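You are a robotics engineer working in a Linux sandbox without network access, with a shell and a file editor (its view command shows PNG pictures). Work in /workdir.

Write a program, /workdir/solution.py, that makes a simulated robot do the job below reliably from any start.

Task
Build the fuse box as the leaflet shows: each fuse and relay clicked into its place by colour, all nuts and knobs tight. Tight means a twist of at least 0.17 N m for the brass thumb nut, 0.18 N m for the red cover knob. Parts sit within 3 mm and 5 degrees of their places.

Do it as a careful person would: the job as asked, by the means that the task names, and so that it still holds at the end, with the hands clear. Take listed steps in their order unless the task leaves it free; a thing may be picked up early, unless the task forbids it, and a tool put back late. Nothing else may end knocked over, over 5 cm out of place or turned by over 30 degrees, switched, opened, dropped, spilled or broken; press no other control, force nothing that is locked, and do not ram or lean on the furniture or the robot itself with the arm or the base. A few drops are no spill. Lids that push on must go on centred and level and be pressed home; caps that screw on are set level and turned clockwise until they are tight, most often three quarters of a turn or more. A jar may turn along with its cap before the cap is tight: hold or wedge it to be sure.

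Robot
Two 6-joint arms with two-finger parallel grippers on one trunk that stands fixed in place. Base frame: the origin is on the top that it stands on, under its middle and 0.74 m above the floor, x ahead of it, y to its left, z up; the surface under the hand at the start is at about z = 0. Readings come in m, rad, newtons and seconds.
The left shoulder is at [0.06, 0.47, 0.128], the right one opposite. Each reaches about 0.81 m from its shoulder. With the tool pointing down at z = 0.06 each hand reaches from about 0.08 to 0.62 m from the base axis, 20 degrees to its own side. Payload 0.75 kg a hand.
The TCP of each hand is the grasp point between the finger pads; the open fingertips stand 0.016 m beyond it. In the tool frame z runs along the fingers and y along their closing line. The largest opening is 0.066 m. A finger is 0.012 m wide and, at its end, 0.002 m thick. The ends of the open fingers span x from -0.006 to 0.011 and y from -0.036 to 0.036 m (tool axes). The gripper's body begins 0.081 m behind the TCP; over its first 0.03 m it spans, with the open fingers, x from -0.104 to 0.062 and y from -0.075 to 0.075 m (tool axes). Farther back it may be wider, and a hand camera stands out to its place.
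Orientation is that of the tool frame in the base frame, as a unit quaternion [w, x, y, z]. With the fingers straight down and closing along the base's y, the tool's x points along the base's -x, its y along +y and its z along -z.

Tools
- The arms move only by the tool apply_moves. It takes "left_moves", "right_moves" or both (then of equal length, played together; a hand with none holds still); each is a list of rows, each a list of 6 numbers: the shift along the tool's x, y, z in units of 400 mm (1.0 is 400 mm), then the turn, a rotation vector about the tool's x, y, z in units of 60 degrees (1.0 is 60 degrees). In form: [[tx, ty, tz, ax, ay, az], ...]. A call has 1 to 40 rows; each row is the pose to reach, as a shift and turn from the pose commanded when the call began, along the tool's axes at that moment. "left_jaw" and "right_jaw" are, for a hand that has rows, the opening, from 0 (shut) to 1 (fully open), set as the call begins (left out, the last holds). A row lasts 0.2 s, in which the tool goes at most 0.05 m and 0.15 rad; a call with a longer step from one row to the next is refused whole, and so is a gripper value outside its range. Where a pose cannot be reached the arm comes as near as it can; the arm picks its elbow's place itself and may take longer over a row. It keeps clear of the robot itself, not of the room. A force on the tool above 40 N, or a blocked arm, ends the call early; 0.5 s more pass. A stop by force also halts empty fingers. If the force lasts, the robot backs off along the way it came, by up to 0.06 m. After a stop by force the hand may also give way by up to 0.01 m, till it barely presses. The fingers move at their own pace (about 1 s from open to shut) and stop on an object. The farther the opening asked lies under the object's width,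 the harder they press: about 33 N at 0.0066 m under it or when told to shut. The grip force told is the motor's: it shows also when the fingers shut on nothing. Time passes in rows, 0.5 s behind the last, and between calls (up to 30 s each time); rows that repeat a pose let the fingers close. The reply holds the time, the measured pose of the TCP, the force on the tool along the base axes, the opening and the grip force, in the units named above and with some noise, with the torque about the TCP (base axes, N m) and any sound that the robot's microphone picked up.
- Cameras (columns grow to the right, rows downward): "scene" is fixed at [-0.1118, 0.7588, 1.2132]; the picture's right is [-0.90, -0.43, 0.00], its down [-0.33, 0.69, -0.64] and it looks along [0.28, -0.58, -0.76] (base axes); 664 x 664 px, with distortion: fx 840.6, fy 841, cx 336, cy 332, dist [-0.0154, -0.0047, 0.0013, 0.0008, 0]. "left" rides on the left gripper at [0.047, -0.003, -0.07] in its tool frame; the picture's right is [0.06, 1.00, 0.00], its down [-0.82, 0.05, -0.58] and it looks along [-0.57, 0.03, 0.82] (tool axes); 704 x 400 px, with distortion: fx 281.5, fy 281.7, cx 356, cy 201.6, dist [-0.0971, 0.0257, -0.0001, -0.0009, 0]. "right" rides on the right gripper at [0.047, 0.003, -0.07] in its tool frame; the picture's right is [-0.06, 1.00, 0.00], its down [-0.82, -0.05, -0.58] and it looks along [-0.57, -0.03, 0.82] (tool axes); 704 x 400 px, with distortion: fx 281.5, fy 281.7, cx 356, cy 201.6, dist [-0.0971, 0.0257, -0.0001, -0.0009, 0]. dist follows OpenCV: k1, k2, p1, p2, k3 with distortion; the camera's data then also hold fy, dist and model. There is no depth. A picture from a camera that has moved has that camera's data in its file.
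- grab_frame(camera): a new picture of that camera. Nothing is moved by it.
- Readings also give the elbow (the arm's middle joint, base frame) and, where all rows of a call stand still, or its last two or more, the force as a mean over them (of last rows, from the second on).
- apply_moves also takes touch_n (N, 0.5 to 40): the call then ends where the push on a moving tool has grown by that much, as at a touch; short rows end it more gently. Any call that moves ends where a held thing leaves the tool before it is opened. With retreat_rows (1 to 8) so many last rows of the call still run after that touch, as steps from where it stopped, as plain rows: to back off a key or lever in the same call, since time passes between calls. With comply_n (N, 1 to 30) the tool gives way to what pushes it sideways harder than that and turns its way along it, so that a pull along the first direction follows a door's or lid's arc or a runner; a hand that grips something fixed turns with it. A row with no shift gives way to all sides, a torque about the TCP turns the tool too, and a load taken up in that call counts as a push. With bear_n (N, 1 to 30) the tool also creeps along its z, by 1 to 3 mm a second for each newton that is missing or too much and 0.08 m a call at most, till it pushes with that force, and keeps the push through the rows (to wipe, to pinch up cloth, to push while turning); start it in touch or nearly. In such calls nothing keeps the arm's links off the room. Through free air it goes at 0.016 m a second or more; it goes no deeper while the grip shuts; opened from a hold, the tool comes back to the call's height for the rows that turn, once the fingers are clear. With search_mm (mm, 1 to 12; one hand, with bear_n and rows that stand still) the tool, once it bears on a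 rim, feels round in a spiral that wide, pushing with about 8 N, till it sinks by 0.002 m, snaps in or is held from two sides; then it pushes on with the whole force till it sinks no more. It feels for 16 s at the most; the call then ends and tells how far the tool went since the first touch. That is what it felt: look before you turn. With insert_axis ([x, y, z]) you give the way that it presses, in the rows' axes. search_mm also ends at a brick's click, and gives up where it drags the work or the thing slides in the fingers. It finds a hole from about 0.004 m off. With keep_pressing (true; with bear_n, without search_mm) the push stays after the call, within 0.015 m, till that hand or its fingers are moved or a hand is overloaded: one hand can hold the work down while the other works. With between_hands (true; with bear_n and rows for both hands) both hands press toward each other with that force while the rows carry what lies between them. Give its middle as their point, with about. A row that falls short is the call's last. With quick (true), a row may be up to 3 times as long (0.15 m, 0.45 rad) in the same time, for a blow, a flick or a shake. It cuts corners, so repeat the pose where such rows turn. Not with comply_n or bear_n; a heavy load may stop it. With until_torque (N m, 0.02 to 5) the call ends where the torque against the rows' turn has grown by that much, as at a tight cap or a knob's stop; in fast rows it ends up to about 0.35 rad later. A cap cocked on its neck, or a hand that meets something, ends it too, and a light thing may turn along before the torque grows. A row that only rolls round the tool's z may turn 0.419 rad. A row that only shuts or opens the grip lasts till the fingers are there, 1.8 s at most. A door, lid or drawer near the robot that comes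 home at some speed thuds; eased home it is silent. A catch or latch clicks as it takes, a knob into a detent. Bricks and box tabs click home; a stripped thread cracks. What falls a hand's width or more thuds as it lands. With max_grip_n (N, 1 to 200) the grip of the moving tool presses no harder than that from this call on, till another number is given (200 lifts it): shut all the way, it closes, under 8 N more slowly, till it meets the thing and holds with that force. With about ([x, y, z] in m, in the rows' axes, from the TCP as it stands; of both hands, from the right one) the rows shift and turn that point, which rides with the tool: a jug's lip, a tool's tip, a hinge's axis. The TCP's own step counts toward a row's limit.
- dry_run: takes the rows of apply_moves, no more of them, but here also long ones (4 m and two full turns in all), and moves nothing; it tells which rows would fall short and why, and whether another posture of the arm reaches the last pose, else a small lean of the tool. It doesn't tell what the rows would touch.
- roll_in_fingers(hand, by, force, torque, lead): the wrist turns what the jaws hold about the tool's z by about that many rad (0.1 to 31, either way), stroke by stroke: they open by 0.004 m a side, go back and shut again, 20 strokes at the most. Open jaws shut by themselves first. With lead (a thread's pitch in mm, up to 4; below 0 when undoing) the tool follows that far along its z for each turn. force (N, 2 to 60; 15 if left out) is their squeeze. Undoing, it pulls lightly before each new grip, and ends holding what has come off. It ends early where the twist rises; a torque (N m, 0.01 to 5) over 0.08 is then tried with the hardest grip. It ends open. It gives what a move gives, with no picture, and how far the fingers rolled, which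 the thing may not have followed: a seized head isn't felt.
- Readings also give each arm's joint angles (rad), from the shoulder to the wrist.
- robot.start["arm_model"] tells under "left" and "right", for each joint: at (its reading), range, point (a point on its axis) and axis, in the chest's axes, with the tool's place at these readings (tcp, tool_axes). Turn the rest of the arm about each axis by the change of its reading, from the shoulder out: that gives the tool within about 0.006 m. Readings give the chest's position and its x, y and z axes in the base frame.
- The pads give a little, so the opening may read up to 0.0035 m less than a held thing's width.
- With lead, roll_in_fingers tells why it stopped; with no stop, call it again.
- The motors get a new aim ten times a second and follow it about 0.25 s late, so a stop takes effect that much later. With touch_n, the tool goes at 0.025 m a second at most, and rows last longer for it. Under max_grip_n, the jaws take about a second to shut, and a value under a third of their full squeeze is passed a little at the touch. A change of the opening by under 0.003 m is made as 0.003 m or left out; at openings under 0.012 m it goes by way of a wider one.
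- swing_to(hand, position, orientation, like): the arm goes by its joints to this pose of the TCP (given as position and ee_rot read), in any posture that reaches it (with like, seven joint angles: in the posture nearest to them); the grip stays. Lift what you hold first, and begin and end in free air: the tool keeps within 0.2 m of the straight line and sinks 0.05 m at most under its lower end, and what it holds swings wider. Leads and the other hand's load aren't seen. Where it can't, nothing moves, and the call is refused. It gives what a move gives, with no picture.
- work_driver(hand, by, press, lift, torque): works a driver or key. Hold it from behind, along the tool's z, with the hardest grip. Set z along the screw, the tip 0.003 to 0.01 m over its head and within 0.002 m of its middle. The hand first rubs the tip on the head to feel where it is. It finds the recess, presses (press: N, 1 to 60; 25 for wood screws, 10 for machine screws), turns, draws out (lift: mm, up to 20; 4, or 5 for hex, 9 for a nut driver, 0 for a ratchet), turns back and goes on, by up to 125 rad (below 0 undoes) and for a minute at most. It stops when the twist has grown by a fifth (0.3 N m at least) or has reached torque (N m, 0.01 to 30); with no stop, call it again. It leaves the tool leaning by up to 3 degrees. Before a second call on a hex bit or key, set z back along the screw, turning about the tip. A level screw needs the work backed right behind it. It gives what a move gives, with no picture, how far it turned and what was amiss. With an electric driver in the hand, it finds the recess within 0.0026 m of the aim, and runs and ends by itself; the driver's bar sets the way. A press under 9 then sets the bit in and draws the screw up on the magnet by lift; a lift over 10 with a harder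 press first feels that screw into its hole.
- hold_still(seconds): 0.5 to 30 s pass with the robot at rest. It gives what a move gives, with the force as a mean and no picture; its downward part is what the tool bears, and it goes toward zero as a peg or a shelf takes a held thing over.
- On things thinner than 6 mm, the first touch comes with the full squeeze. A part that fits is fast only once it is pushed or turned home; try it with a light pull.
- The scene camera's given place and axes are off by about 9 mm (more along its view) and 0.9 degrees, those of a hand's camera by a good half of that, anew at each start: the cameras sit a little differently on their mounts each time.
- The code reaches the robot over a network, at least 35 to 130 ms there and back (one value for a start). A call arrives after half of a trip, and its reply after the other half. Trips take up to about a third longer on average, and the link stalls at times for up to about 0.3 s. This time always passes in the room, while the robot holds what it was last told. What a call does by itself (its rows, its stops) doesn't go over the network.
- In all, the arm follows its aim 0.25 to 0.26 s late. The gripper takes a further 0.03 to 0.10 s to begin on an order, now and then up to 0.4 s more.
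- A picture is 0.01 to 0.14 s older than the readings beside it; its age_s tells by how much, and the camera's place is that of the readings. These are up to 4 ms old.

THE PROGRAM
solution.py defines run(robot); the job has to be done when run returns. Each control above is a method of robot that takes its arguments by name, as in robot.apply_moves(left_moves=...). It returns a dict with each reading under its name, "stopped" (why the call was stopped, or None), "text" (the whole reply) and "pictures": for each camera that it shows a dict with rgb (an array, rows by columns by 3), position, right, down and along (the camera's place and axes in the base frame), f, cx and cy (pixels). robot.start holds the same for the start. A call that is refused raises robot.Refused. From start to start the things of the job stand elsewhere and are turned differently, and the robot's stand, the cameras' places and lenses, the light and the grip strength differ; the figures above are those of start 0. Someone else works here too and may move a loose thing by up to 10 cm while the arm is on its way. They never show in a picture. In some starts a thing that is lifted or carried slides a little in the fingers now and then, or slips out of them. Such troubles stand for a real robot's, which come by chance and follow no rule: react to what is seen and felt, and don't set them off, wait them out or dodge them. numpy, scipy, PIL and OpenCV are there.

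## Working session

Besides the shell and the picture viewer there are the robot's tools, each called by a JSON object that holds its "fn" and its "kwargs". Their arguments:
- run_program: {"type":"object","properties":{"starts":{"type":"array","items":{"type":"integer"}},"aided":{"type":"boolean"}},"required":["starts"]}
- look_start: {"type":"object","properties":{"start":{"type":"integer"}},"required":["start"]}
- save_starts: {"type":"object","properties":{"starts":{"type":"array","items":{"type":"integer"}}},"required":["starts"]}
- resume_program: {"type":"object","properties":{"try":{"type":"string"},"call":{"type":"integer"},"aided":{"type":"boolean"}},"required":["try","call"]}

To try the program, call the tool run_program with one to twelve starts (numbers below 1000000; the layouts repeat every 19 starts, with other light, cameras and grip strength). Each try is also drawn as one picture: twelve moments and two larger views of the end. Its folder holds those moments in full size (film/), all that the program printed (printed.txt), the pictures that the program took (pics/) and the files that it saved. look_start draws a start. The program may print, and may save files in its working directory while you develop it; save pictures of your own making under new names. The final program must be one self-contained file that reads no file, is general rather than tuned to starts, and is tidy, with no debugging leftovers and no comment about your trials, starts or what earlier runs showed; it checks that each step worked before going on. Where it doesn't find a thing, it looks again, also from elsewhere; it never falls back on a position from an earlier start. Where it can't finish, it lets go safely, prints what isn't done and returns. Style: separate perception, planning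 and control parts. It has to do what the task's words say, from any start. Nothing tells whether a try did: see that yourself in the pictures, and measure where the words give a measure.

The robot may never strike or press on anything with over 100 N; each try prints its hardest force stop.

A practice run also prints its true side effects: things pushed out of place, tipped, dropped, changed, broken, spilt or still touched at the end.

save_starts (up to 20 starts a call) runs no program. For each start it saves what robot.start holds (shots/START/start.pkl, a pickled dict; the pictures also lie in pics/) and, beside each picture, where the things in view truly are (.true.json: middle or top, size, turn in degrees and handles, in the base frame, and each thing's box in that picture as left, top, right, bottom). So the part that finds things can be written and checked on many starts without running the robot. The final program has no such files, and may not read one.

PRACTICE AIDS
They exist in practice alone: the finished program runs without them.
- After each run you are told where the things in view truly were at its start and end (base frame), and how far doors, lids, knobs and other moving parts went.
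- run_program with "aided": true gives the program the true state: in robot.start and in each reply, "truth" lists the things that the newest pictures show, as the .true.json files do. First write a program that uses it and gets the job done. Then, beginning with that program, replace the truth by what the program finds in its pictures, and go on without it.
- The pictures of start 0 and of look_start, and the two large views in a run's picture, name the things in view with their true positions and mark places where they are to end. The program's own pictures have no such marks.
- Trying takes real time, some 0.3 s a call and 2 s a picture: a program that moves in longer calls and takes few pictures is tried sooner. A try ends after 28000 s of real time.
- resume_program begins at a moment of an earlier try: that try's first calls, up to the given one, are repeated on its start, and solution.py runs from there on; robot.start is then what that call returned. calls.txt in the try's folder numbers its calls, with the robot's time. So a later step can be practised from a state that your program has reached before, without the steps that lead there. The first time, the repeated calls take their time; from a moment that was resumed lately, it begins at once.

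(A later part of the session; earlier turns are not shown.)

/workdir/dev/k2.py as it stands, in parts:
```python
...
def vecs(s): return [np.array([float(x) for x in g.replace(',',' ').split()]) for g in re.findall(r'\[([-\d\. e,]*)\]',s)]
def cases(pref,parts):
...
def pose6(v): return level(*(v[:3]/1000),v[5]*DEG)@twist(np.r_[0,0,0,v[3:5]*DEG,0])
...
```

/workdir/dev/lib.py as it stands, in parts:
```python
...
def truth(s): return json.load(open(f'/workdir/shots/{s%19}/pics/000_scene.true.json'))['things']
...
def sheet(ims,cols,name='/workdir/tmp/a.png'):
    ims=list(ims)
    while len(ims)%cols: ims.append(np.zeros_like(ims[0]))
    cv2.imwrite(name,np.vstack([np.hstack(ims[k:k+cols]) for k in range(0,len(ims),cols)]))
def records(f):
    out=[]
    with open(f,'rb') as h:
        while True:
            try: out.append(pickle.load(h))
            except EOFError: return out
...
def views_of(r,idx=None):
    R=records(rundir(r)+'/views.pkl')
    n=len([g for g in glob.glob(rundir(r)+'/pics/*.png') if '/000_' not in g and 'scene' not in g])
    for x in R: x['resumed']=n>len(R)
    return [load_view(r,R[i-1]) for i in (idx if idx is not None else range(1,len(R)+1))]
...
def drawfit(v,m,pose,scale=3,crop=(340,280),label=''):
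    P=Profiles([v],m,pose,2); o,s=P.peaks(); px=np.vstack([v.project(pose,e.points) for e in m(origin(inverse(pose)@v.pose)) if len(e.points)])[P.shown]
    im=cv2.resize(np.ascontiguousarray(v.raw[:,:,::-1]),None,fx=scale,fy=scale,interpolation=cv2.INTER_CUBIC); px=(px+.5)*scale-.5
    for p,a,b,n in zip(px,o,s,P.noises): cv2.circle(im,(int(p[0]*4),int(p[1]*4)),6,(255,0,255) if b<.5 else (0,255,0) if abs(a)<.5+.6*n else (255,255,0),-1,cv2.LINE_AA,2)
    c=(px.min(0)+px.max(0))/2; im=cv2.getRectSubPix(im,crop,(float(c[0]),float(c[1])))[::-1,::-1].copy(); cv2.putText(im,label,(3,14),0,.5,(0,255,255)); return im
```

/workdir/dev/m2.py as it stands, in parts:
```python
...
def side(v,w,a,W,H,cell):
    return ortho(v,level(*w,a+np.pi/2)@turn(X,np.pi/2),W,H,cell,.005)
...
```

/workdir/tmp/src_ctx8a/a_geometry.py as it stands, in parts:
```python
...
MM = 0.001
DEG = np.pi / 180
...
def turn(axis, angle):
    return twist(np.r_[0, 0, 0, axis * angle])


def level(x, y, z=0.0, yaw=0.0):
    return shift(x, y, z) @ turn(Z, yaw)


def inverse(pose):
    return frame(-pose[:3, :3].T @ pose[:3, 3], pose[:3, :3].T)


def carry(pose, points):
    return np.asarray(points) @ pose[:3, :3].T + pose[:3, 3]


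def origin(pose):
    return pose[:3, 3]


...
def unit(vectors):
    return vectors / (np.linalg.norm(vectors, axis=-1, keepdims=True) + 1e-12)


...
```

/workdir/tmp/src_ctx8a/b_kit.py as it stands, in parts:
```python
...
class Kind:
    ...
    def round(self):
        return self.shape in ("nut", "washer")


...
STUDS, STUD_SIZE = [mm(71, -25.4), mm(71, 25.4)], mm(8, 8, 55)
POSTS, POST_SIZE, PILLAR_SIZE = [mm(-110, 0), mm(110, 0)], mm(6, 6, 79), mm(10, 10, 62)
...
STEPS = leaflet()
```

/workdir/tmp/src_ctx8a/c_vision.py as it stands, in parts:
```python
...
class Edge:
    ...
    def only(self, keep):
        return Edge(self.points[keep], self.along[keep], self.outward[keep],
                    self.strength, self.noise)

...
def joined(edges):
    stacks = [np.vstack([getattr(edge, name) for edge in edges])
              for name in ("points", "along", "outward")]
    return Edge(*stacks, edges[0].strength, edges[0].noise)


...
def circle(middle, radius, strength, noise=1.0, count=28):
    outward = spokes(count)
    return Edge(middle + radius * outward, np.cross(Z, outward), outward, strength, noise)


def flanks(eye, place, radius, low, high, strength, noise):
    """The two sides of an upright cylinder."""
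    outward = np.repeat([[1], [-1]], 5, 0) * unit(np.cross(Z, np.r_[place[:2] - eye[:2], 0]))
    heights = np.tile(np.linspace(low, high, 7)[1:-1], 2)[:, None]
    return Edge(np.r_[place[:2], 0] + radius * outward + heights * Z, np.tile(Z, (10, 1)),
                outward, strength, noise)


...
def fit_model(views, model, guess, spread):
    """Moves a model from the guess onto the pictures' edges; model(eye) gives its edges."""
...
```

View /workdir/tmp/a.png

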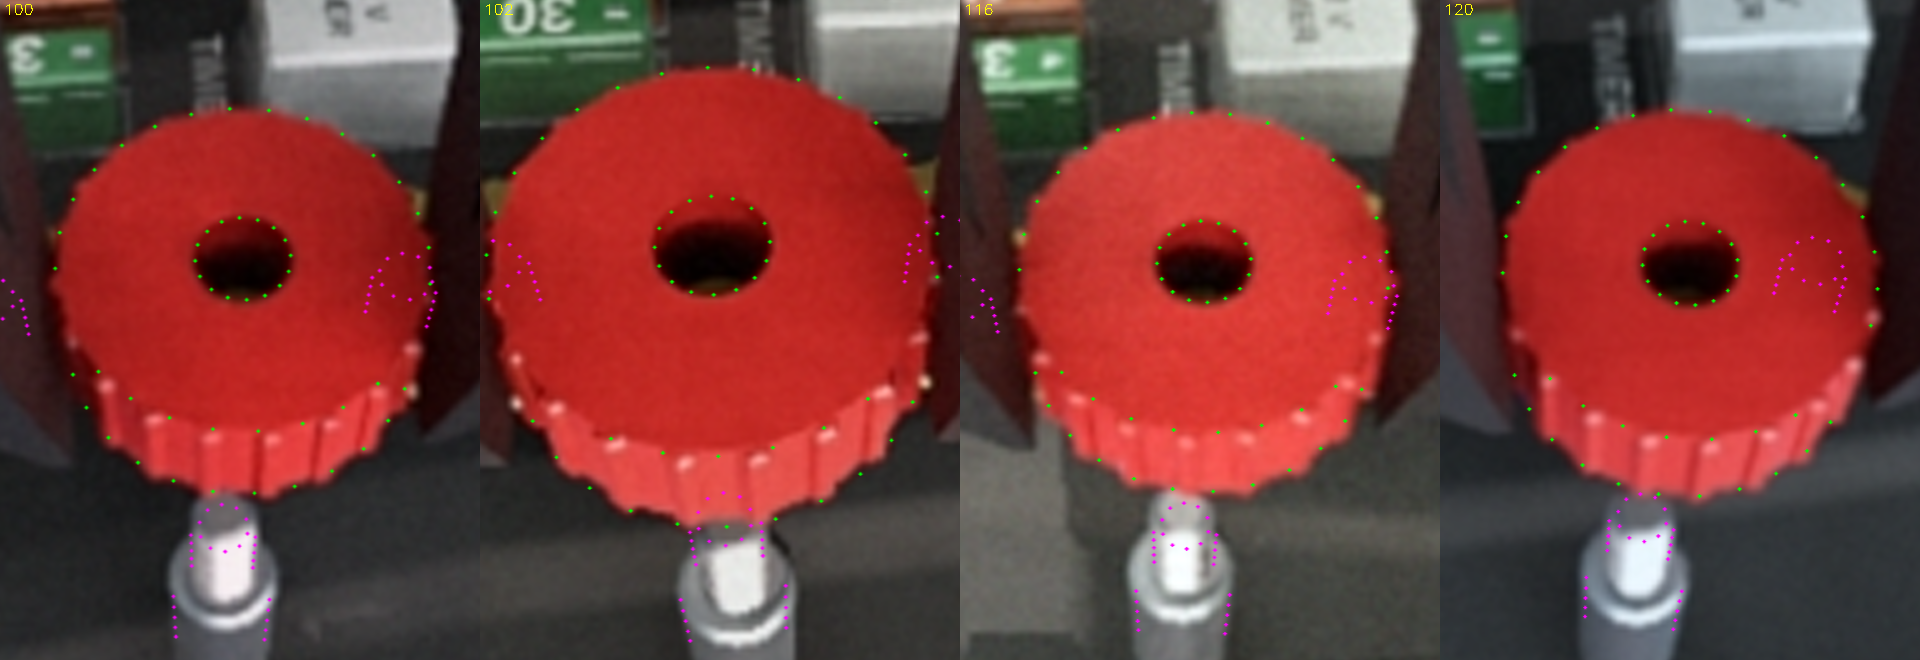

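```bash
cd /workdir; grep -n "^def \|^class " src/c_vision.py; sed -n '/^class Edge/,/^def propose/p' src/c_vision.py
```

```text
8:class View:
68:def sample(image, pixels, border=cv2.BORDER_REPLICATE):
74:def brightness(rgb):
78:def chroma(rgb):
84:def ramp(value, low, high):
88:def tinted(hue, width, weak=0.12, strong=0.3):
96:def greyness(rgb):
100:def redness(rgb):
104:def across(values, pixels):
110:def any_step(profiles):
115:def bright_inside(profiles):
120:def dark_inside(profiles):
124:def colour_inside(likeness):
131:def line_of(measure, half_width, contrast):
141:class Edge:
165:def joined(edges):
171:def polygon(corners, spacing, strength, noise=1.0):
182:def rectangle(x, y, z, width, depth):
187:def circle(middle, radius, strength, noise=1.0, count=28):
192:def flanks(eye, place, radius, low, high, strength, noise):
200:def hull_from(eye, vertices):
209:def bevelled_box(size, foot=0.0, bevel=1.1 * MM):
215:class Profiles:
279:class Fit:
290:def spread_of(flat, height, tilt, yaw):
295:def fit_model(views, model, guess, spread):
309:def refine(views, model, pose, guess, spread):
328:def best_fit(views, model, guesses, spread):
333:def propose(view, image, patches, middle, span, yaws, scales=(1.0,), cell=1.5 * MM, count=4):
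class Edge:
    """Points along an edge of a model. Strength rates profiles; 1 is a faint edge."""
    points: np.ndarray
    along: np.ndarray
    outward: np.ndarray
    strength: Callable
    noise: float = 1.0  # px

    def moved(self, pose):
        axes = pose[:3, :3].T
        return Edge(carry(pose, self.points), self.along @ axes, self.outward @ axes,
                    self.strength, self.noise)

    def only(self, keep):
        return Edge(self.points[keep], self.along[keep], self.outward[keep],
                    self.strength, self.noise)

    def unhidden(self, solids, eye):
        hidden = np.zeros(len(self.points), bool)
        for solid in solids:
            hidden |= solid.hides(self.points, eye)
        return self.only(~hidden)


def joined(edges):
    stacks = [np.vstack([getattr(edge, name) for edge in edges])
              for name in ("points", "along", "outward")]
    return Edge(*stacks, edges[0].strength, edges[0].noise)


def polygon(corners, spacing, strength, noise=1.0):
    points, along = [], []
    for start, end in zip(corners, np.roll(corners, -1, 0)):
        count = int(np.linalg.norm(end - start) / spacing)
        for share in np.linspace(0, 1, count + 2)[1:-1]:
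            points.append(start + share * (end - start))
            along.append(unit(end - start))
    points, along = np.reshape(points, (-1, 3)), np.reshape(along, (-1, 3))
    return Edge(points, along, unit(points - np.mean(corners, 0)), strength, noise)


def rectangle(x, y, z, width, depth):
    return np.array([[x + a * width / 2, y + b * depth / 2, z]
                     for a, b in ((-1, -1), (1, -1), (1, 1), (-1, 1))])


def circle(middle, radius, strength, noise=1.0, count=28):
    outward = spokes(count)
    return Edge(middle + radius * outward, np.cross(Z, outward), outward, strength, noise)


def flanks(eye, place, radius, low, high, strength, noise):
    """The two sides of an upright cylinder."""
    outward = np.repeat([[1], [-1]], 5, 0) * unit(np.cross(Z, np.r_[place[:2] - eye[:2], 0]))
    heights = np.tile(np.linspace(low, high, 7)[1:-1], 2)[:, None]
    return Edge(np.r_[place[:2], 0] + radius * outward + heights * Z, np.tile(Z, (10, 1)),
                outward, strength, noise)


def hull_from(eye, vertices):
    """The vertices on the outline of a convex body, in order."""
    ahead = unit(vertices.mean(0) - eye)
    sideways = np.linalg.svd(ahead[None])[2][1:]
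    rays = vertices - eye
    flat = (rays @ sideways.T) / (rays @ ahead)[:, None]
    return vertices[cv2.convexHull(flat.astype(np.float32), returnPoints=False).ravel()]


def bevelled_box(size, foot=0.0, bevel=1.1 * MM):
    half = size / 2
    return np.array([(foot + half[2]) * Z + np.array(signs) * (half - bevel * (1 - axis))
                     for signs in product((-1, 1), repeat=3) for axis in np.eye(3)])


class Profiles:
    """Edge strengths along the normals of a model's edges, as the pictures show them."""

    def __init__(self, views, model, pose, reach):
        self.offsets = np.arange(-reach, reach + 0.01, PROFILE_STEP)
        border = 10
        wide = np.arange(-border, len(self.offsets) + border) * PROFILE_STEP - reach
        strengths, slopes, noises, shown = [], [], [], []
        nudged = [pose @ twist(step) for step in np.eye(6) * 1e-5]
        edges = [(view, edge) for view in views
                 for edge in model(origin(inverse(pose) @ view.pose)) if len(edge.points)]
        for view, edge in edges:
            pixels = view.project(pose, edge.points)
            along = unit(view.project(pose, edge.points + 1e-4 * edge.along) - pixels)
            outward = view.project(pose, edge.points + 1e-4 * edge.outward) - pixels
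            normal = along[:, ::-1] * [-1, 1]
            normal *= np.where((normal * outward).sum(1) < 0, -1, 1)[:, None]
            line = pixels[:, None] + wide[:, None] * normal[:, None]
            colours = np.mean([sample(view.rgb, line + side * along[:, None])
                               for side in (-1.3, 0, 1.3)], 0)
            strengths.append((edge.strength(colours) * view.shows(line))[:, border:-border])
            slopes.append(np.column_stack(
                [((view.project(other, edge.points) - pixels) * normal).sum(1) / 1e-5
                 for other in nudged]))
            noises.append(np.full(len(pixels), edge.noise))
            shown.append(view.shows(pixels))
        self.shown = np.concatenate(shown)
        self.strengths = np.maximum(np.vstack(strengths), 0)[self.shown]
        self.slopes = np.vstack(slopes)[self.shown]
        self.noises = np.concatenate(noises)[self.shown]

    def peaks(self):
        """How far out each edge point truly lies (px), and how sure that is (0 to 1)."""
        nearness = np.exp(-0.7 * (self.offsets / self.offsets[-1]) ** 2)
        best = (np.sqrt(self.strengths) * nearness)[:, 1:-1].argmax(1) + 1
        rows = np.arange(len(best))
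        for _ in range(2):
            uphill = np.argmax([self.strengths[rows, best + side] for side in (-1, 0, 1)], 0)
            best = np.clip(best + uphill - 1, 1, len(self.offsets) - 2)
        before, peak, after = (self.strengths[rows, best + side] for side in (-1, 0, 1))
        fraction = np.clip((after - before) / (2 * (2 * peak - before - after) + 1e-9), -1, 1)
        sure = ramp(peak, 0.5, 1.5) * (peak >= np.maximum(before, after))
        return self.offsets[best] + PROFILE_STEP * fraction, sure

    def best_guess(self, spread):
        """The change of pose within the spread that puts most points on an edge."""
        random = np.random.default_rng(0)
        votes = self.strengths / (self.strengths + 2) / self.noises[:, None]
        rows = np.arange(len(votes))
        leaders = np.zeros((1, 6))
        for scale, count in ((1.2, 2500), (0.35, 60), (0.12, 40)):
            blur = max(1.0, 0.2 * scale * self.offsets[-1])
            soft = gaussian_filter1d(maximum_filter1d(votes, int(blur) | 1), blur)
            soft[:, [0, -1]] = 0
            jitter = random.normal(size=(count, len(leaders), 6)) * spread * scale
            guesses = np.vstack([leaders, (leaders + jitter).reshape(-1, 6)])
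            places = (guesses @ self.slopes.T - self.offsets[0]) / PROFILE_STEP + 0.5
            scores = soft[rows, np.clip(places, 0, votes.shape[1] - 1).astype(int)].sum(1)
            scores *= 1 - 0.004 * ((guesses / spread) ** 2).sum(1)
            leaders = guesses[np.argsort(-scores)[:25]]
        return leaders[0]


@dataclass
class Fit:
    pose: np.ndarray
    matched: float = 0.0  # number of edge points that lie on an edge
    share: float = 0.0  # their share of the points in sight
    covariance: np.ndarray = None

    @property
    def score(self):
        return self.matched * self.share


def spread_of(flat, height, tilt, yaw):
    """How far a pose may be off, from millimetres and degrees."""
    return np.array([flat * MM, flat * MM, height * MM, tilt * DEG, tilt * DEG, yaw * DEG])


def fit_model(views, model, guess, spread):
    """Moves a model from the guess onto the pictures' edges; model(eye) gives its edges."""
    pose = guess
    found = Profiles(views, model, pose, 2)
    for scale in (1, 0.3):
        if len(found.slopes) < 8:
            return Fit(guess)
        reach = 3 * np.percentile(np.linalg.norm(found.slopes * spread * scale, axis=1), 80)
        if reach > 3:
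            found = Profiles(views, model, pose, min(round(reach) + 1, 60))
            pose = pose @ twist(found.best_guess(spread * scale))
    return refine(views, model, pose, guess, spread)


def refine(views, model, pose, guess, spread):
    """Sharpens a pose that is nearly right, weighing the edges against the guess."""
    for reach in (4, 3, 2):
        found = Profiles(views, model, pose, reach)
        if len(found.slopes) < 8:
            return Fit(guess)
        offsets, sure = found.peaks()
        drift, step = untwist(inverse(guess) @ pose), np.zeros(6)
        for _ in range(6):
            misses = offsets - found.slopes @ step
            weights = sure / found.noises ** 2 / (1 + (misses / (0.3 * reach)) ** 2) ** 2
            information = found.slopes.T @ (found.slopes * weights[:, None]) + np.diag(spread ** -2)
            step = np.linalg.solve(
                information, found.slopes.T @ (weights * offsets) - drift / spread ** 2)
        pose = pose @ twist(step)
    matched = float((sure * (abs(misses) < 0.5 + 0.6 * found.noises)).sum())
    return Fit(pose, matched, matched / len(sure), np.linalg.inv(information))


def best_fit(views, model, guesses, spread):
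    return max((fit_model(views, model, guess, spread) for guess in guesses),
               key=lambda fit: fit.score, default=Fit(np.eye(4)))


def propose(view, image, patches, middle, span, yaws, scales=(1.0,), cell=1.5 * MM, count=4):
```

```bash
cd /workdir/dev; cat > k3.py <<'E'
from k2 import *
def pin_model(place,size,pillar):
    def m(eye):
        e=[flanks(eye, place, size[0] / 2, size[2] - 13 * MM, size[2], any_step, 0.7), circle(np.r_[place, size[2]], size[0] / 2 - 0.75 * MM, any_step, 0.7, count=16)]
        if pillar: e+=[flanks(eye, place, PILLAR_SIZE[0] / 2, 40 * MM, PILLAR_SIZE[2], any_step, 0.7)]
        return [joined(e)]
    return m
ims=[]
for part in (4,5,19,20):
  for r,n,face,p,b,dip in cases('022',(part,)):
    v=views_of(r,[p])[0]; box=pose6(b); st=STEPS[n-1]
    m=pin_model(st.seat[:2],POST_SIZE if n>6 else STUD_SIZE,n>6)
    f=fit_model([v],m,box,np.r_[1*MM,1*MM,1e-5,1e-5,1e-5,1e-5])
    d=origin(inverse(box)@f.pose)*1000
    print(r[-3:],n,v.side[0],face,'pin',(turn(Z,-face*DEG)[:3,:3]@d)[:2],round(f.share,2),'dip',dip[:3])
    if len([i for i in ims if i[0]==n])<6: ims.append((n,drawfit(v,m,f.pose,6,(300,300),r[-3:])))
sheet([i[1] for i in ims],6)
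E
python3 k3.py
```

```text
100 4 r 180.0 pin [-0.45  0.44] 0.73 dip [-0.5  0.2 11.2]
102 4 r 180.0 pin [-0.29  0.59] 0.48 dip [-0.6  0.4 10.7]
103 4 r 180.0 pin [ 2.86 -0.5 ] 0.54 dip [-0.1  0.5 10.3]
104 4 r 180.0 pin [-0.3  0.3] 0.58 dip [-0.5  0.2 11.8]
105 4 r 180.0 pin [-0.2   0.55] 0.72 dip [-0.8  0.3 10.4]
107 4 r 180.0 pin [-0.22  0.78] 0.45 dip [-0.2  0.5 11.5]
115 4 r 180.0 pin [-1.99  0.15] 0.29 dip [-0.7  0.2 10.6]
116 4 r 180.0 pin [-0.23  0.87] 0.5 dip [-0.3  0.3 10.4]
120 4 r 180.0 pin [-0.2  0.3] 0.75 dip [-0.5  0.8 11.1]
125 4 r 180.0 pin [-0.27  0.6 ] 0.68 dip [-1.5  0.5  9.6]
t98 4 r 180.0 pin [-0.51  0.47] 0.73 dip [-0.4  0.9 10. ]
t99 4 r 180.0 pin [-0.41  0.43] 0.62 dip [-0.5  0.6 11.6]
100 5 r 180.0 pin [-0.38  0.48] 0.76 dip [-0.7  0.3 11.1]
102 5 r 180.0 pin [-1.96  0.48] 0.51 dip [-0.5  0.7 10.7]
103 5 r 180.0 pin [-0.56  0.28] 0.58 dip [-0.6 -0.2 10.9]
104 5 r 180.0 pin [-0.26  0.5 ] 0.64 dip [-0.6  1.2  9.2]
105 5 r 180.0 pin [-0.17  0.44] 0.65 dip [-0.7 -0.  12.8]
107 5 r 180.0 pin [0.33 0.92] 0.51 dip [-0.1  0.3 11.1]
115 5 r 180.0 pin [-0.39  0.35] 0.64 dip [-0.6  0.6 12. ]
116 5 r 180.0 pin [ 1.74 -0.18] 0.6 dip [-0.2  0.8 10.1]
120 5 r 180.0 pin [-0.2  0.4] 0.65 dip [-0.5  0.8 10.8]
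125 5 r 180.0 pin [-2.57  0.85] 0.46 dip [-0.7  0.  10.5]
t98 5 r 180.0 pin [-0.38  0.4 ] 0.81 dip [-0.5  0.4 10.8]
t99 5 r 180.0 pin [-1.74  0.83] 0.45 dip [ 0.1  0.5 10.5]
100 19 l 0.0 pin [-1.48  0.03] 0.67 dip [-1.  -0.6 10.6]
102 19 l 0.0 pin [-2.06 -0.28] 0.32 dip [-0.6  0.3 12.7]
103 19 r 45.0 pin [-0.53 -0.57] 0.56 dip [ 0.5  0.8 13.4]
104 19 l 0.0 pin [-1.7  -0.39] 0.58 dip [-0.6  0.3 10.3]
105 19 l 0.0 pin [ 0.56 -0.24] 0.39 dip [-0.4 -0.2 12.1]
107 19 l 0.0 pin [ 0.91 -0.01] 0.44 dip [-0.4  0.3 10.6]
115 19 l 0.0 pin [ 0.22 -0.01] 0.75 dip [-0.2  0.4 12.6]
116 19 l 0.0 pin [-0.57 -0.3 ] 0.71 dip [-0.5 -0.1 10.9]
120 19 r 45.0 pin [-0.99 -0.23] 0.47 dip [ 0.1 -0.8 11.8]
125 19 l 0.0 pin [0.28 0.13] 0.69 dip [-0.3  0.7 12.6]
t98 19 r 45.0 pin [-0.97 -0.22] 0.55 dip [ 0.1 -0.3 12.6]
t99 19 l 0.0 pin [ 0.4  -0.17] 0.42 dip [ 0.7 -0.3 12. ]
100 20 r 180.0 pin [ 1.21 -0.25] 0.72 dip [ 0.5  0.1 11.9]
102 20 r 180.0 pin [-2.02 -0.41] 0.56 dip [ 0.   0.1 10.7]
104 20 r 180.0 pin [0.26 0.33] 0.53 dip [-0.4  0.5 12.6]
105 20 r 180.0 pin [-2.5   0.02] 0.44 dip [-0.3 -0.2 11.5]
107 20 r 180.0 pin [-2.88  0.03] 0.5 dip [ 0.4  0.2 11.4]
115 20 r 180.0 pin [-1.58 -0.02] 0.33 dip [-0.6  0.1 11.9]
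116 20 r 180.0 pin [1.19 0.42] 0.61 dip [-0.1  0.4 12.8]
116 20 r 180.0 pin [0.09 0.15] 0.53 dip [-0.4  0.4 13. ]
116 20 r 180.0 pin [-1.55  0.17] 0.61 dip [-0.6 -0.1 12.8]
116 20 r 180.0 pin [-1.49  0.04] 0.54 dip [-0.4  0.3 12.9]
120 20 r 180.0 pin [ 0.31 -0.02] 0.67 dip [ 0.1  0.6 11. ]
125 20 r 180.0 pin [-2.5   0.79] 0.47 dip [-0.4  0.1 12.1]
t98 20 r 180.0 pin [-0.7   0.19] 0.42 dip [ 0.3  0.3 11.5]
t99 20 r 180.0 pin [-1.24  0.2 ] 0.58 dip [-0.4  0.1 13.3]
t99 20 r 180.0 pin [ 1.72 -0.06] 0.58 dip [-0.4  0.3 13.3]
```

View /workdir/tmp/a.png

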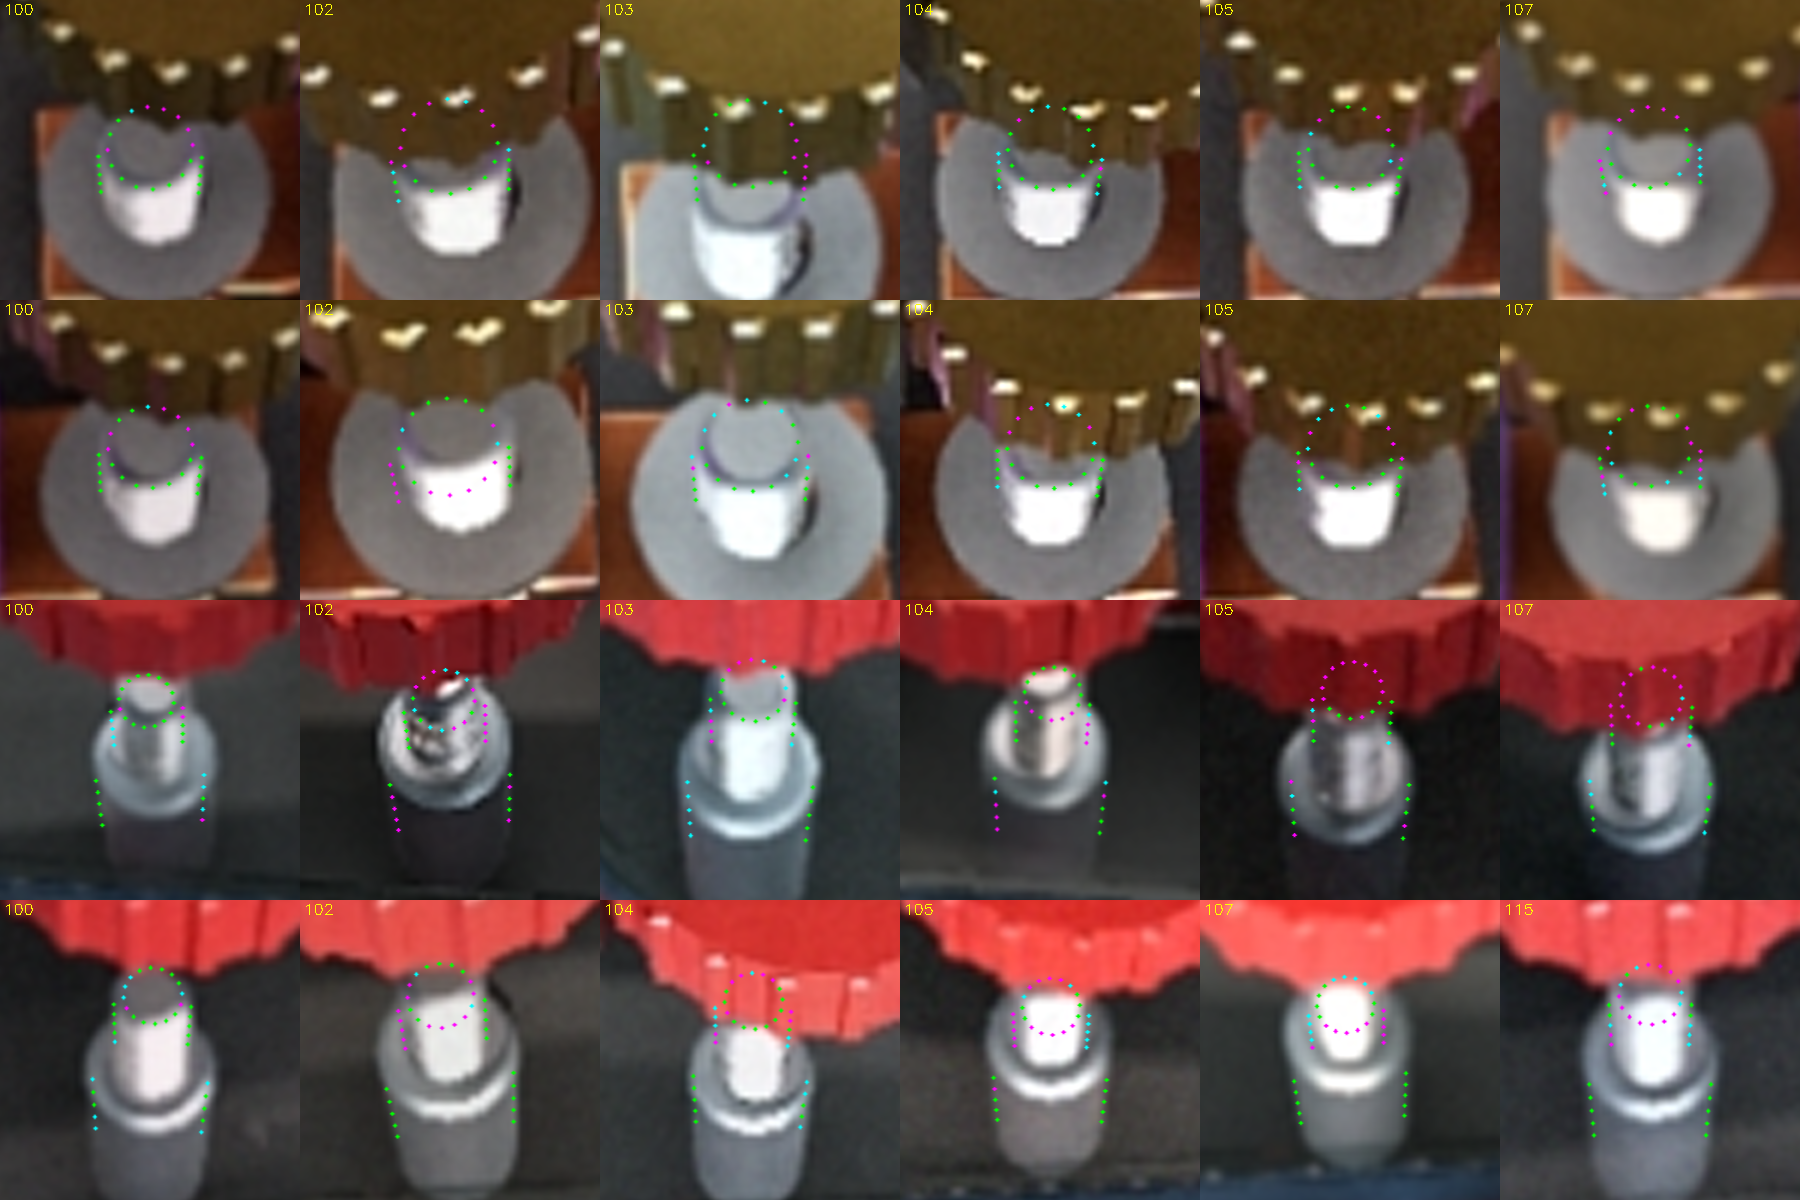

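```bash
cd /workdir/dev; cat > k4.py <<'E'
from k2 import *
from collections import defaultdict
D=defaultdict(list)
for f in sorted(glob.glob('/workdir/runs/016_*/log.txt')+glob.glob('/workdir/runs/022_*/log.txt')):
    n=None
    for l in open(f,errors='ignore'):
        b=l.split('] ',1)[-1].strip()
        m=re.match(r'STEP part (\d+) \((.*?)\) (\w+) \S+ (\S+)',b)
        if m: n=int(m.group(1)); key=(n,m.group(3)[0],round(float(m.group(4)))); miss=0
        if n and b.startswith('miss '): miss+=1
        if n and (b.startswith('sunk True') if n in(4,5,19,20) else b.startswith('down ') if n in (1,2,3,18) else b.startswith('in ')):
            D[key].append(np.r_[vecs(b)[0][:3],miss]); n=None
for k in sorted(D): a=np.array(D[k]); print(k,len(a),a[:,:3].mean(0),a[:,:3].std(0),a[:,3].sum())
# geometry from truth
R=defaultdict(list)
for r in sorted(glob.glob('/workdir/runs/022_*')):
    for call,p,T in records(r+'/truth.pkl')[-45:]:
        fs=[t for t in T if 'blade fuse' in t['name'] or 'relay' in t['name']]
        bx=[t for t in T if 'box body' in t['name']]
        if not bx: continue
        B=level(*bx[0]['middle'][:2],0,bx[0]['turn_deg']*DEG) if 'turn_deg' in bx[0] else print(bx[0]) or sys.exit()
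        for t in T:
            if 'middle' in t:
                q=carry(inverse(B),np.array(t['middle']))*1000
                if abs(q[0])<125 and -95<q[1]<25: R[(t['name'],int(round(q[0]/7.5)),int(round(q[1]/25)))].append(q)
for k in sorted(R):
    if len(R[k])>20: print(k,len(R[k]),np.mean(R[k],0),np.std(R[k],0))
E
python3 k4.py
```

```text
(1, 'r', -90) 2 [ 0.  -0.1  1. ] [0.1 0.1 0.2] 0.0
(1, 'r', 90) 22 [0.25 0.51 1.34] [0.41 0.32 0.39] 1.0
(2, 'r', -90) 2 [ 0.05 -0.5   1.2 ] [0.15 0.1  0.5 ] 0.0
(2, 'r', 90) 22 [-0.05  0.37  1.19] [0.35 0.33 0.58] 0.0
(3, 'r', -90) 2 [ 0.05 -0.15  0.9 ] [0.05 0.25 0.9 ] 0.0
(3, 'r', 90) 22 [0.06 0.47 1.1 ] [0.29 0.32 0.48] 1.0
(4, 'r', 180) 24 [-0.75  0.55  8.67] [0.31 0.2  0.64] 0.0
(5, 'r', 180) 23 [-0.66  0.52  8.72] [0.32 0.15 0.9 ] 0.0
(6, 'r', 180) 21 [-0.31  0.35  5.87] [0.4  0.42 0.49] 2.0
(7, 'r', 180) 21 [-0.26  0.35  5.71] [0.47 0.42 0.92] 1.0
(8, 'r', 180) 21 [-0.3   0.25  5.93] [0.44 0.3  0.79] 1.0
(9, 'r', 180) 17 [-0.13  0.21  6.31] [0.33 0.27 0.71] 2.0
(10, 'r', 180) 17 [-0.21  0.21  5.96] [0.38 0.48 0.77] 0.0
(11, 'r', 180) 17 [-0.38  0.21  5.95] [0.46 0.32 1.01] 0.0
(12, 'r', 180) 17 [-0.19  0.33  5.97] [0.5  0.31 0.81] 0.0
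(13, 'r', 180) 17 [-0.21  0.2   5.93] [0.32 0.29 0.57] 0.0
(14, 'r', 180) 17 [-0.15  0.29  5.94] [0.33 0.39 0.74] 0.0
(15, 'r', 180) 17 [-0.28  0.16  5.72] [0.4  0.27 0.77] 0.0
(16, 'r', 180) 17 [-0.27  0.41  5.87] [0.35 0.39 0.65] 2.0
(17, 'r', 180) 17 [-0.34  0.31  5.79] [0.44 0.34 0.66] 0.0
(18, 'l', 0) 6 [ 0.43 -0.23 -0.43] [0.6  0.52 0.3 ] 3.0
(18, 'r', 180) 11 [ 0.49 -0.1   0.41] [0.59 0.36 0.4 ] 8.0
(19, 'l', 0) 10 [-0.64 -0.78  9.3 ] [0.32 0.32 0.84] 0.0
(19, 'r', 45) 4 [-0.28 -0.45  8.15] [0.29 0.18 1.53] 0.0
(20, 'r', 180) 14 [-0.79  0.89  8.99] [0.47 0.39 0.97] 2.0
{'name': 'fuse box body', 'centre': [0.214, -0.158, 0.039], 'size': [0.248, 0.184, 0.079], 'yaw': -99.0, 'tilt': 0, 'foot_top_z': [0.0, 0.079]}
```

```bash
cd /workdir/dev; grep -n "def hides" -A16 ../src/a_geometry.py; cat > k3.py <<'E'
from k2 import *
def post_model(place):
    def m(eye):
        rim=circle(np.r_[place, PILLAR_SIZE[2]-0.8*MM], PILLAR_SIZE[0] / 2, bright_inside, 0.7, count=28)
        rim=rim.only(rim.outward@unit((eye-np.r_[place,0])*[1,1,0])>-0.6)
        return [rim,flanks(eye, place, POST_SIZE[0] / 2, 69*MM, 78*MM, any_step, 1.0)]
    return m
ims=[]
for part in (19,20):
  for r,n,face,p,b,dip in cases('022',(part,)):
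    v=views_of(r,[p])[0]; box=pose6(b); st=STEPS[n-1]
    m=post_model(st.seat[:2])
    f=fit_model([v],m,box,np.r_[1*MM,1*MM,1e-5,1e-5,1e-5,1e-5])
    d=origin(inverse(box)@f.pose)*1000
    print(r[-3:],n,v.side[0],face,'pin',(turn(Z,-face*DEG)[:3,:3]@d)[:2],round(f.share,2),'dip',dip[:3],'box z, tilt',b[2:5])
    ims.append(drawfit(v,m,f.pose,6,(200,230),r[-3:]))
sheet(ims,9)
E
python3 k3.py
```

```text
152:    def hides(self, points, eye):
153-        start = self.from_middle(points)
154-        way = self.from_middle(eye) - start + 1e-9
155-        enter, leave = np.sort([(side * self.size / 2 - start) / way for side in (-1, 1)], 0)
156-        return np.maximum(enter.max(1), 0.01) < np.minimum(leave.min(1), 1)
157-
158-    def points(self):
159-        if self.round:
160-            local = np.vstack([spokes(12) * self.size / 2 + Z * z for z in (0, self.size[2])])
161-        else:
162-            steps = [np.linspace(-side / 2, side / 2, int(side / 0.015) + 2) for side in self.size]
163-            local = np.array(list(product(*steps))) + self.size * Z / 2
164-        return carry(self.pose, local)
165-
166-
167-def clearance(points, solids):
168-    return min(float(solid.distance(points).min()) for solid in solids)
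100 19 l 0.0 pin [-0.9 -0.8] 0.67 dip [-1.  -0.6 10.6] box z, tilt [-0.3  0.   0.1]
102 19 l 0.0 pin [-0.24 -0.09] 0.73 dip [-0.6  0.3 12.7] box z, tilt [-0.1  0.   0. ]
103 19 r 45.0 pin [-0.73 -0.19] 0.66 dip [ 0.5  0.8 13.4] box z, tilt [0.1 0.  0. ]
104 19 l 0.0 pin [-0.33  0.05] 0.76 dip [-0.6  0.3 10.3] box z, tilt [-0.1 -0.   0. ]
105 19 l 0.0 pin [-0.64 -0.07] 0.77 dip [-0.4 -0.2 12.1] box z, tilt [-0.2 -0.   0.1]
107 19 l 0.0 pin [-0.63 -0.04] 0.78 dip [-0.4  0.3 10.6] box z, tilt [ 0.1  0.  -0. ]
115 19 l 0.0 pin [-0.7  -0.33] 0.7 dip [-0.2  0.4 12.6] box z, tilt [-0.1  0.   0.1]
116 19 l 0.0 pin [-0.6   0.03] 0.9 dip [-0.5 -0.1 10.9] box z, tilt [ 0.1  0.  -0. ]
120 19 r 45.0 pin [-0.73 -0.31] 0.6 dip [ 0.1 -0.8 11.8] box z, tilt [-0.  0. -0.]
125 19 l 0.0 pin [-0.69 -0.17] 0.76 dip [-0.3  0.7 12.6] box z, tilt [0.  0.  0.1]
t98 19 r 45.0 pin [-0.77 -0.12] 0.73 dip [ 0.1 -0.3 12.6] box z, tilt [-0.1  0.  -0. ]
t99 19 l 0.0 pin [ 0.22 -0.01] 0.7 dip [ 0.7 -0.3 12. ] box z, tilt [0.1 0.  0. ]
100 20 r 180.0 pin [ 0.74 -0.23] 0.77 dip [ 0.5  0.1 11.9] box z, tilt [-0.3  0.  -0.1]
102 20 r 180.0 pin [-0.75 -0.16] 0.8 dip [ 0.   0.1 10.7] box z, tilt [ 0. -0.  0.]
104 20 r 180.0 pin [-0.41  0.2 ] 0.68 dip [-0.4  0.5 12.6] box z, tilt [-0.2  0.  -0.1]
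105 20 r 180.0 pin [-0.09  0.28] 0.7 dip [-0.3 -0.2 11.5] box z, tilt [-0.2  0.  -0.1]
107 20 r 180.0 pin [-0.08 -0.3 ] 0.69 dip [ 0.4  0.2 11.4] box z, tilt [-0.3  0.  -0.1]
115 20 r 180.0 pin [-0.38  0.1 ] 0.87 dip [-0.6  0.1 11.9] box z, tilt [ 0.1  0.  -0. ]
116 20 r 180.0 pin [0.96 0.36] 0.67 dip [-0.1  0.4 12.8] box z, tilt [-0.2  0.  -0.1]
116 20 r 180.0 pin [1.07 0.16] 0.6 dip [-0.4  0.4 13. ] box z, tilt [-0.3  0.  -0.1]
116 20 r 180.0 pin [1.82 0.  ] 0.63 dip [-0.6 -0.1 12.8] box z, tilt [-0.3 -0.  -0.1]
116 20 r 180.0 pin [ 1.98 -0.14] 0.67 dip [-0.4  0.3 12.9] box z, tilt [-0.2 -0.  -0. ]
120 20 r 180.0 pin [-0.07 -0.04] 0.83 dip [ 0.1  0.6 11. ] box z, tilt [-0.4  0.1 -0.2]
125 20 r 180.0 pin [-1.11  0.35] 0.69 dip [-0.4  0.1 12.1] box z, tilt [ 0.1  0.  -0. ]
t98 20 r 180.0 pin [0.63 0.07] 0.77 dip [ 0.3  0.3 11.5] box z, tilt [-0.3  0.  -0. ]
t99 20 r 180.0 pin [2.08 0.22] 0.77 dip [-0.4  0.1 13.3] box z, tilt [-0.3 -0.  -0.1]
t99 20 r 180.0 pin [ 1.22 -0.  ] 0.7 dip [-0.4  0.3 13.3] box z, tilt [-0.4  0.  -0.1]
```

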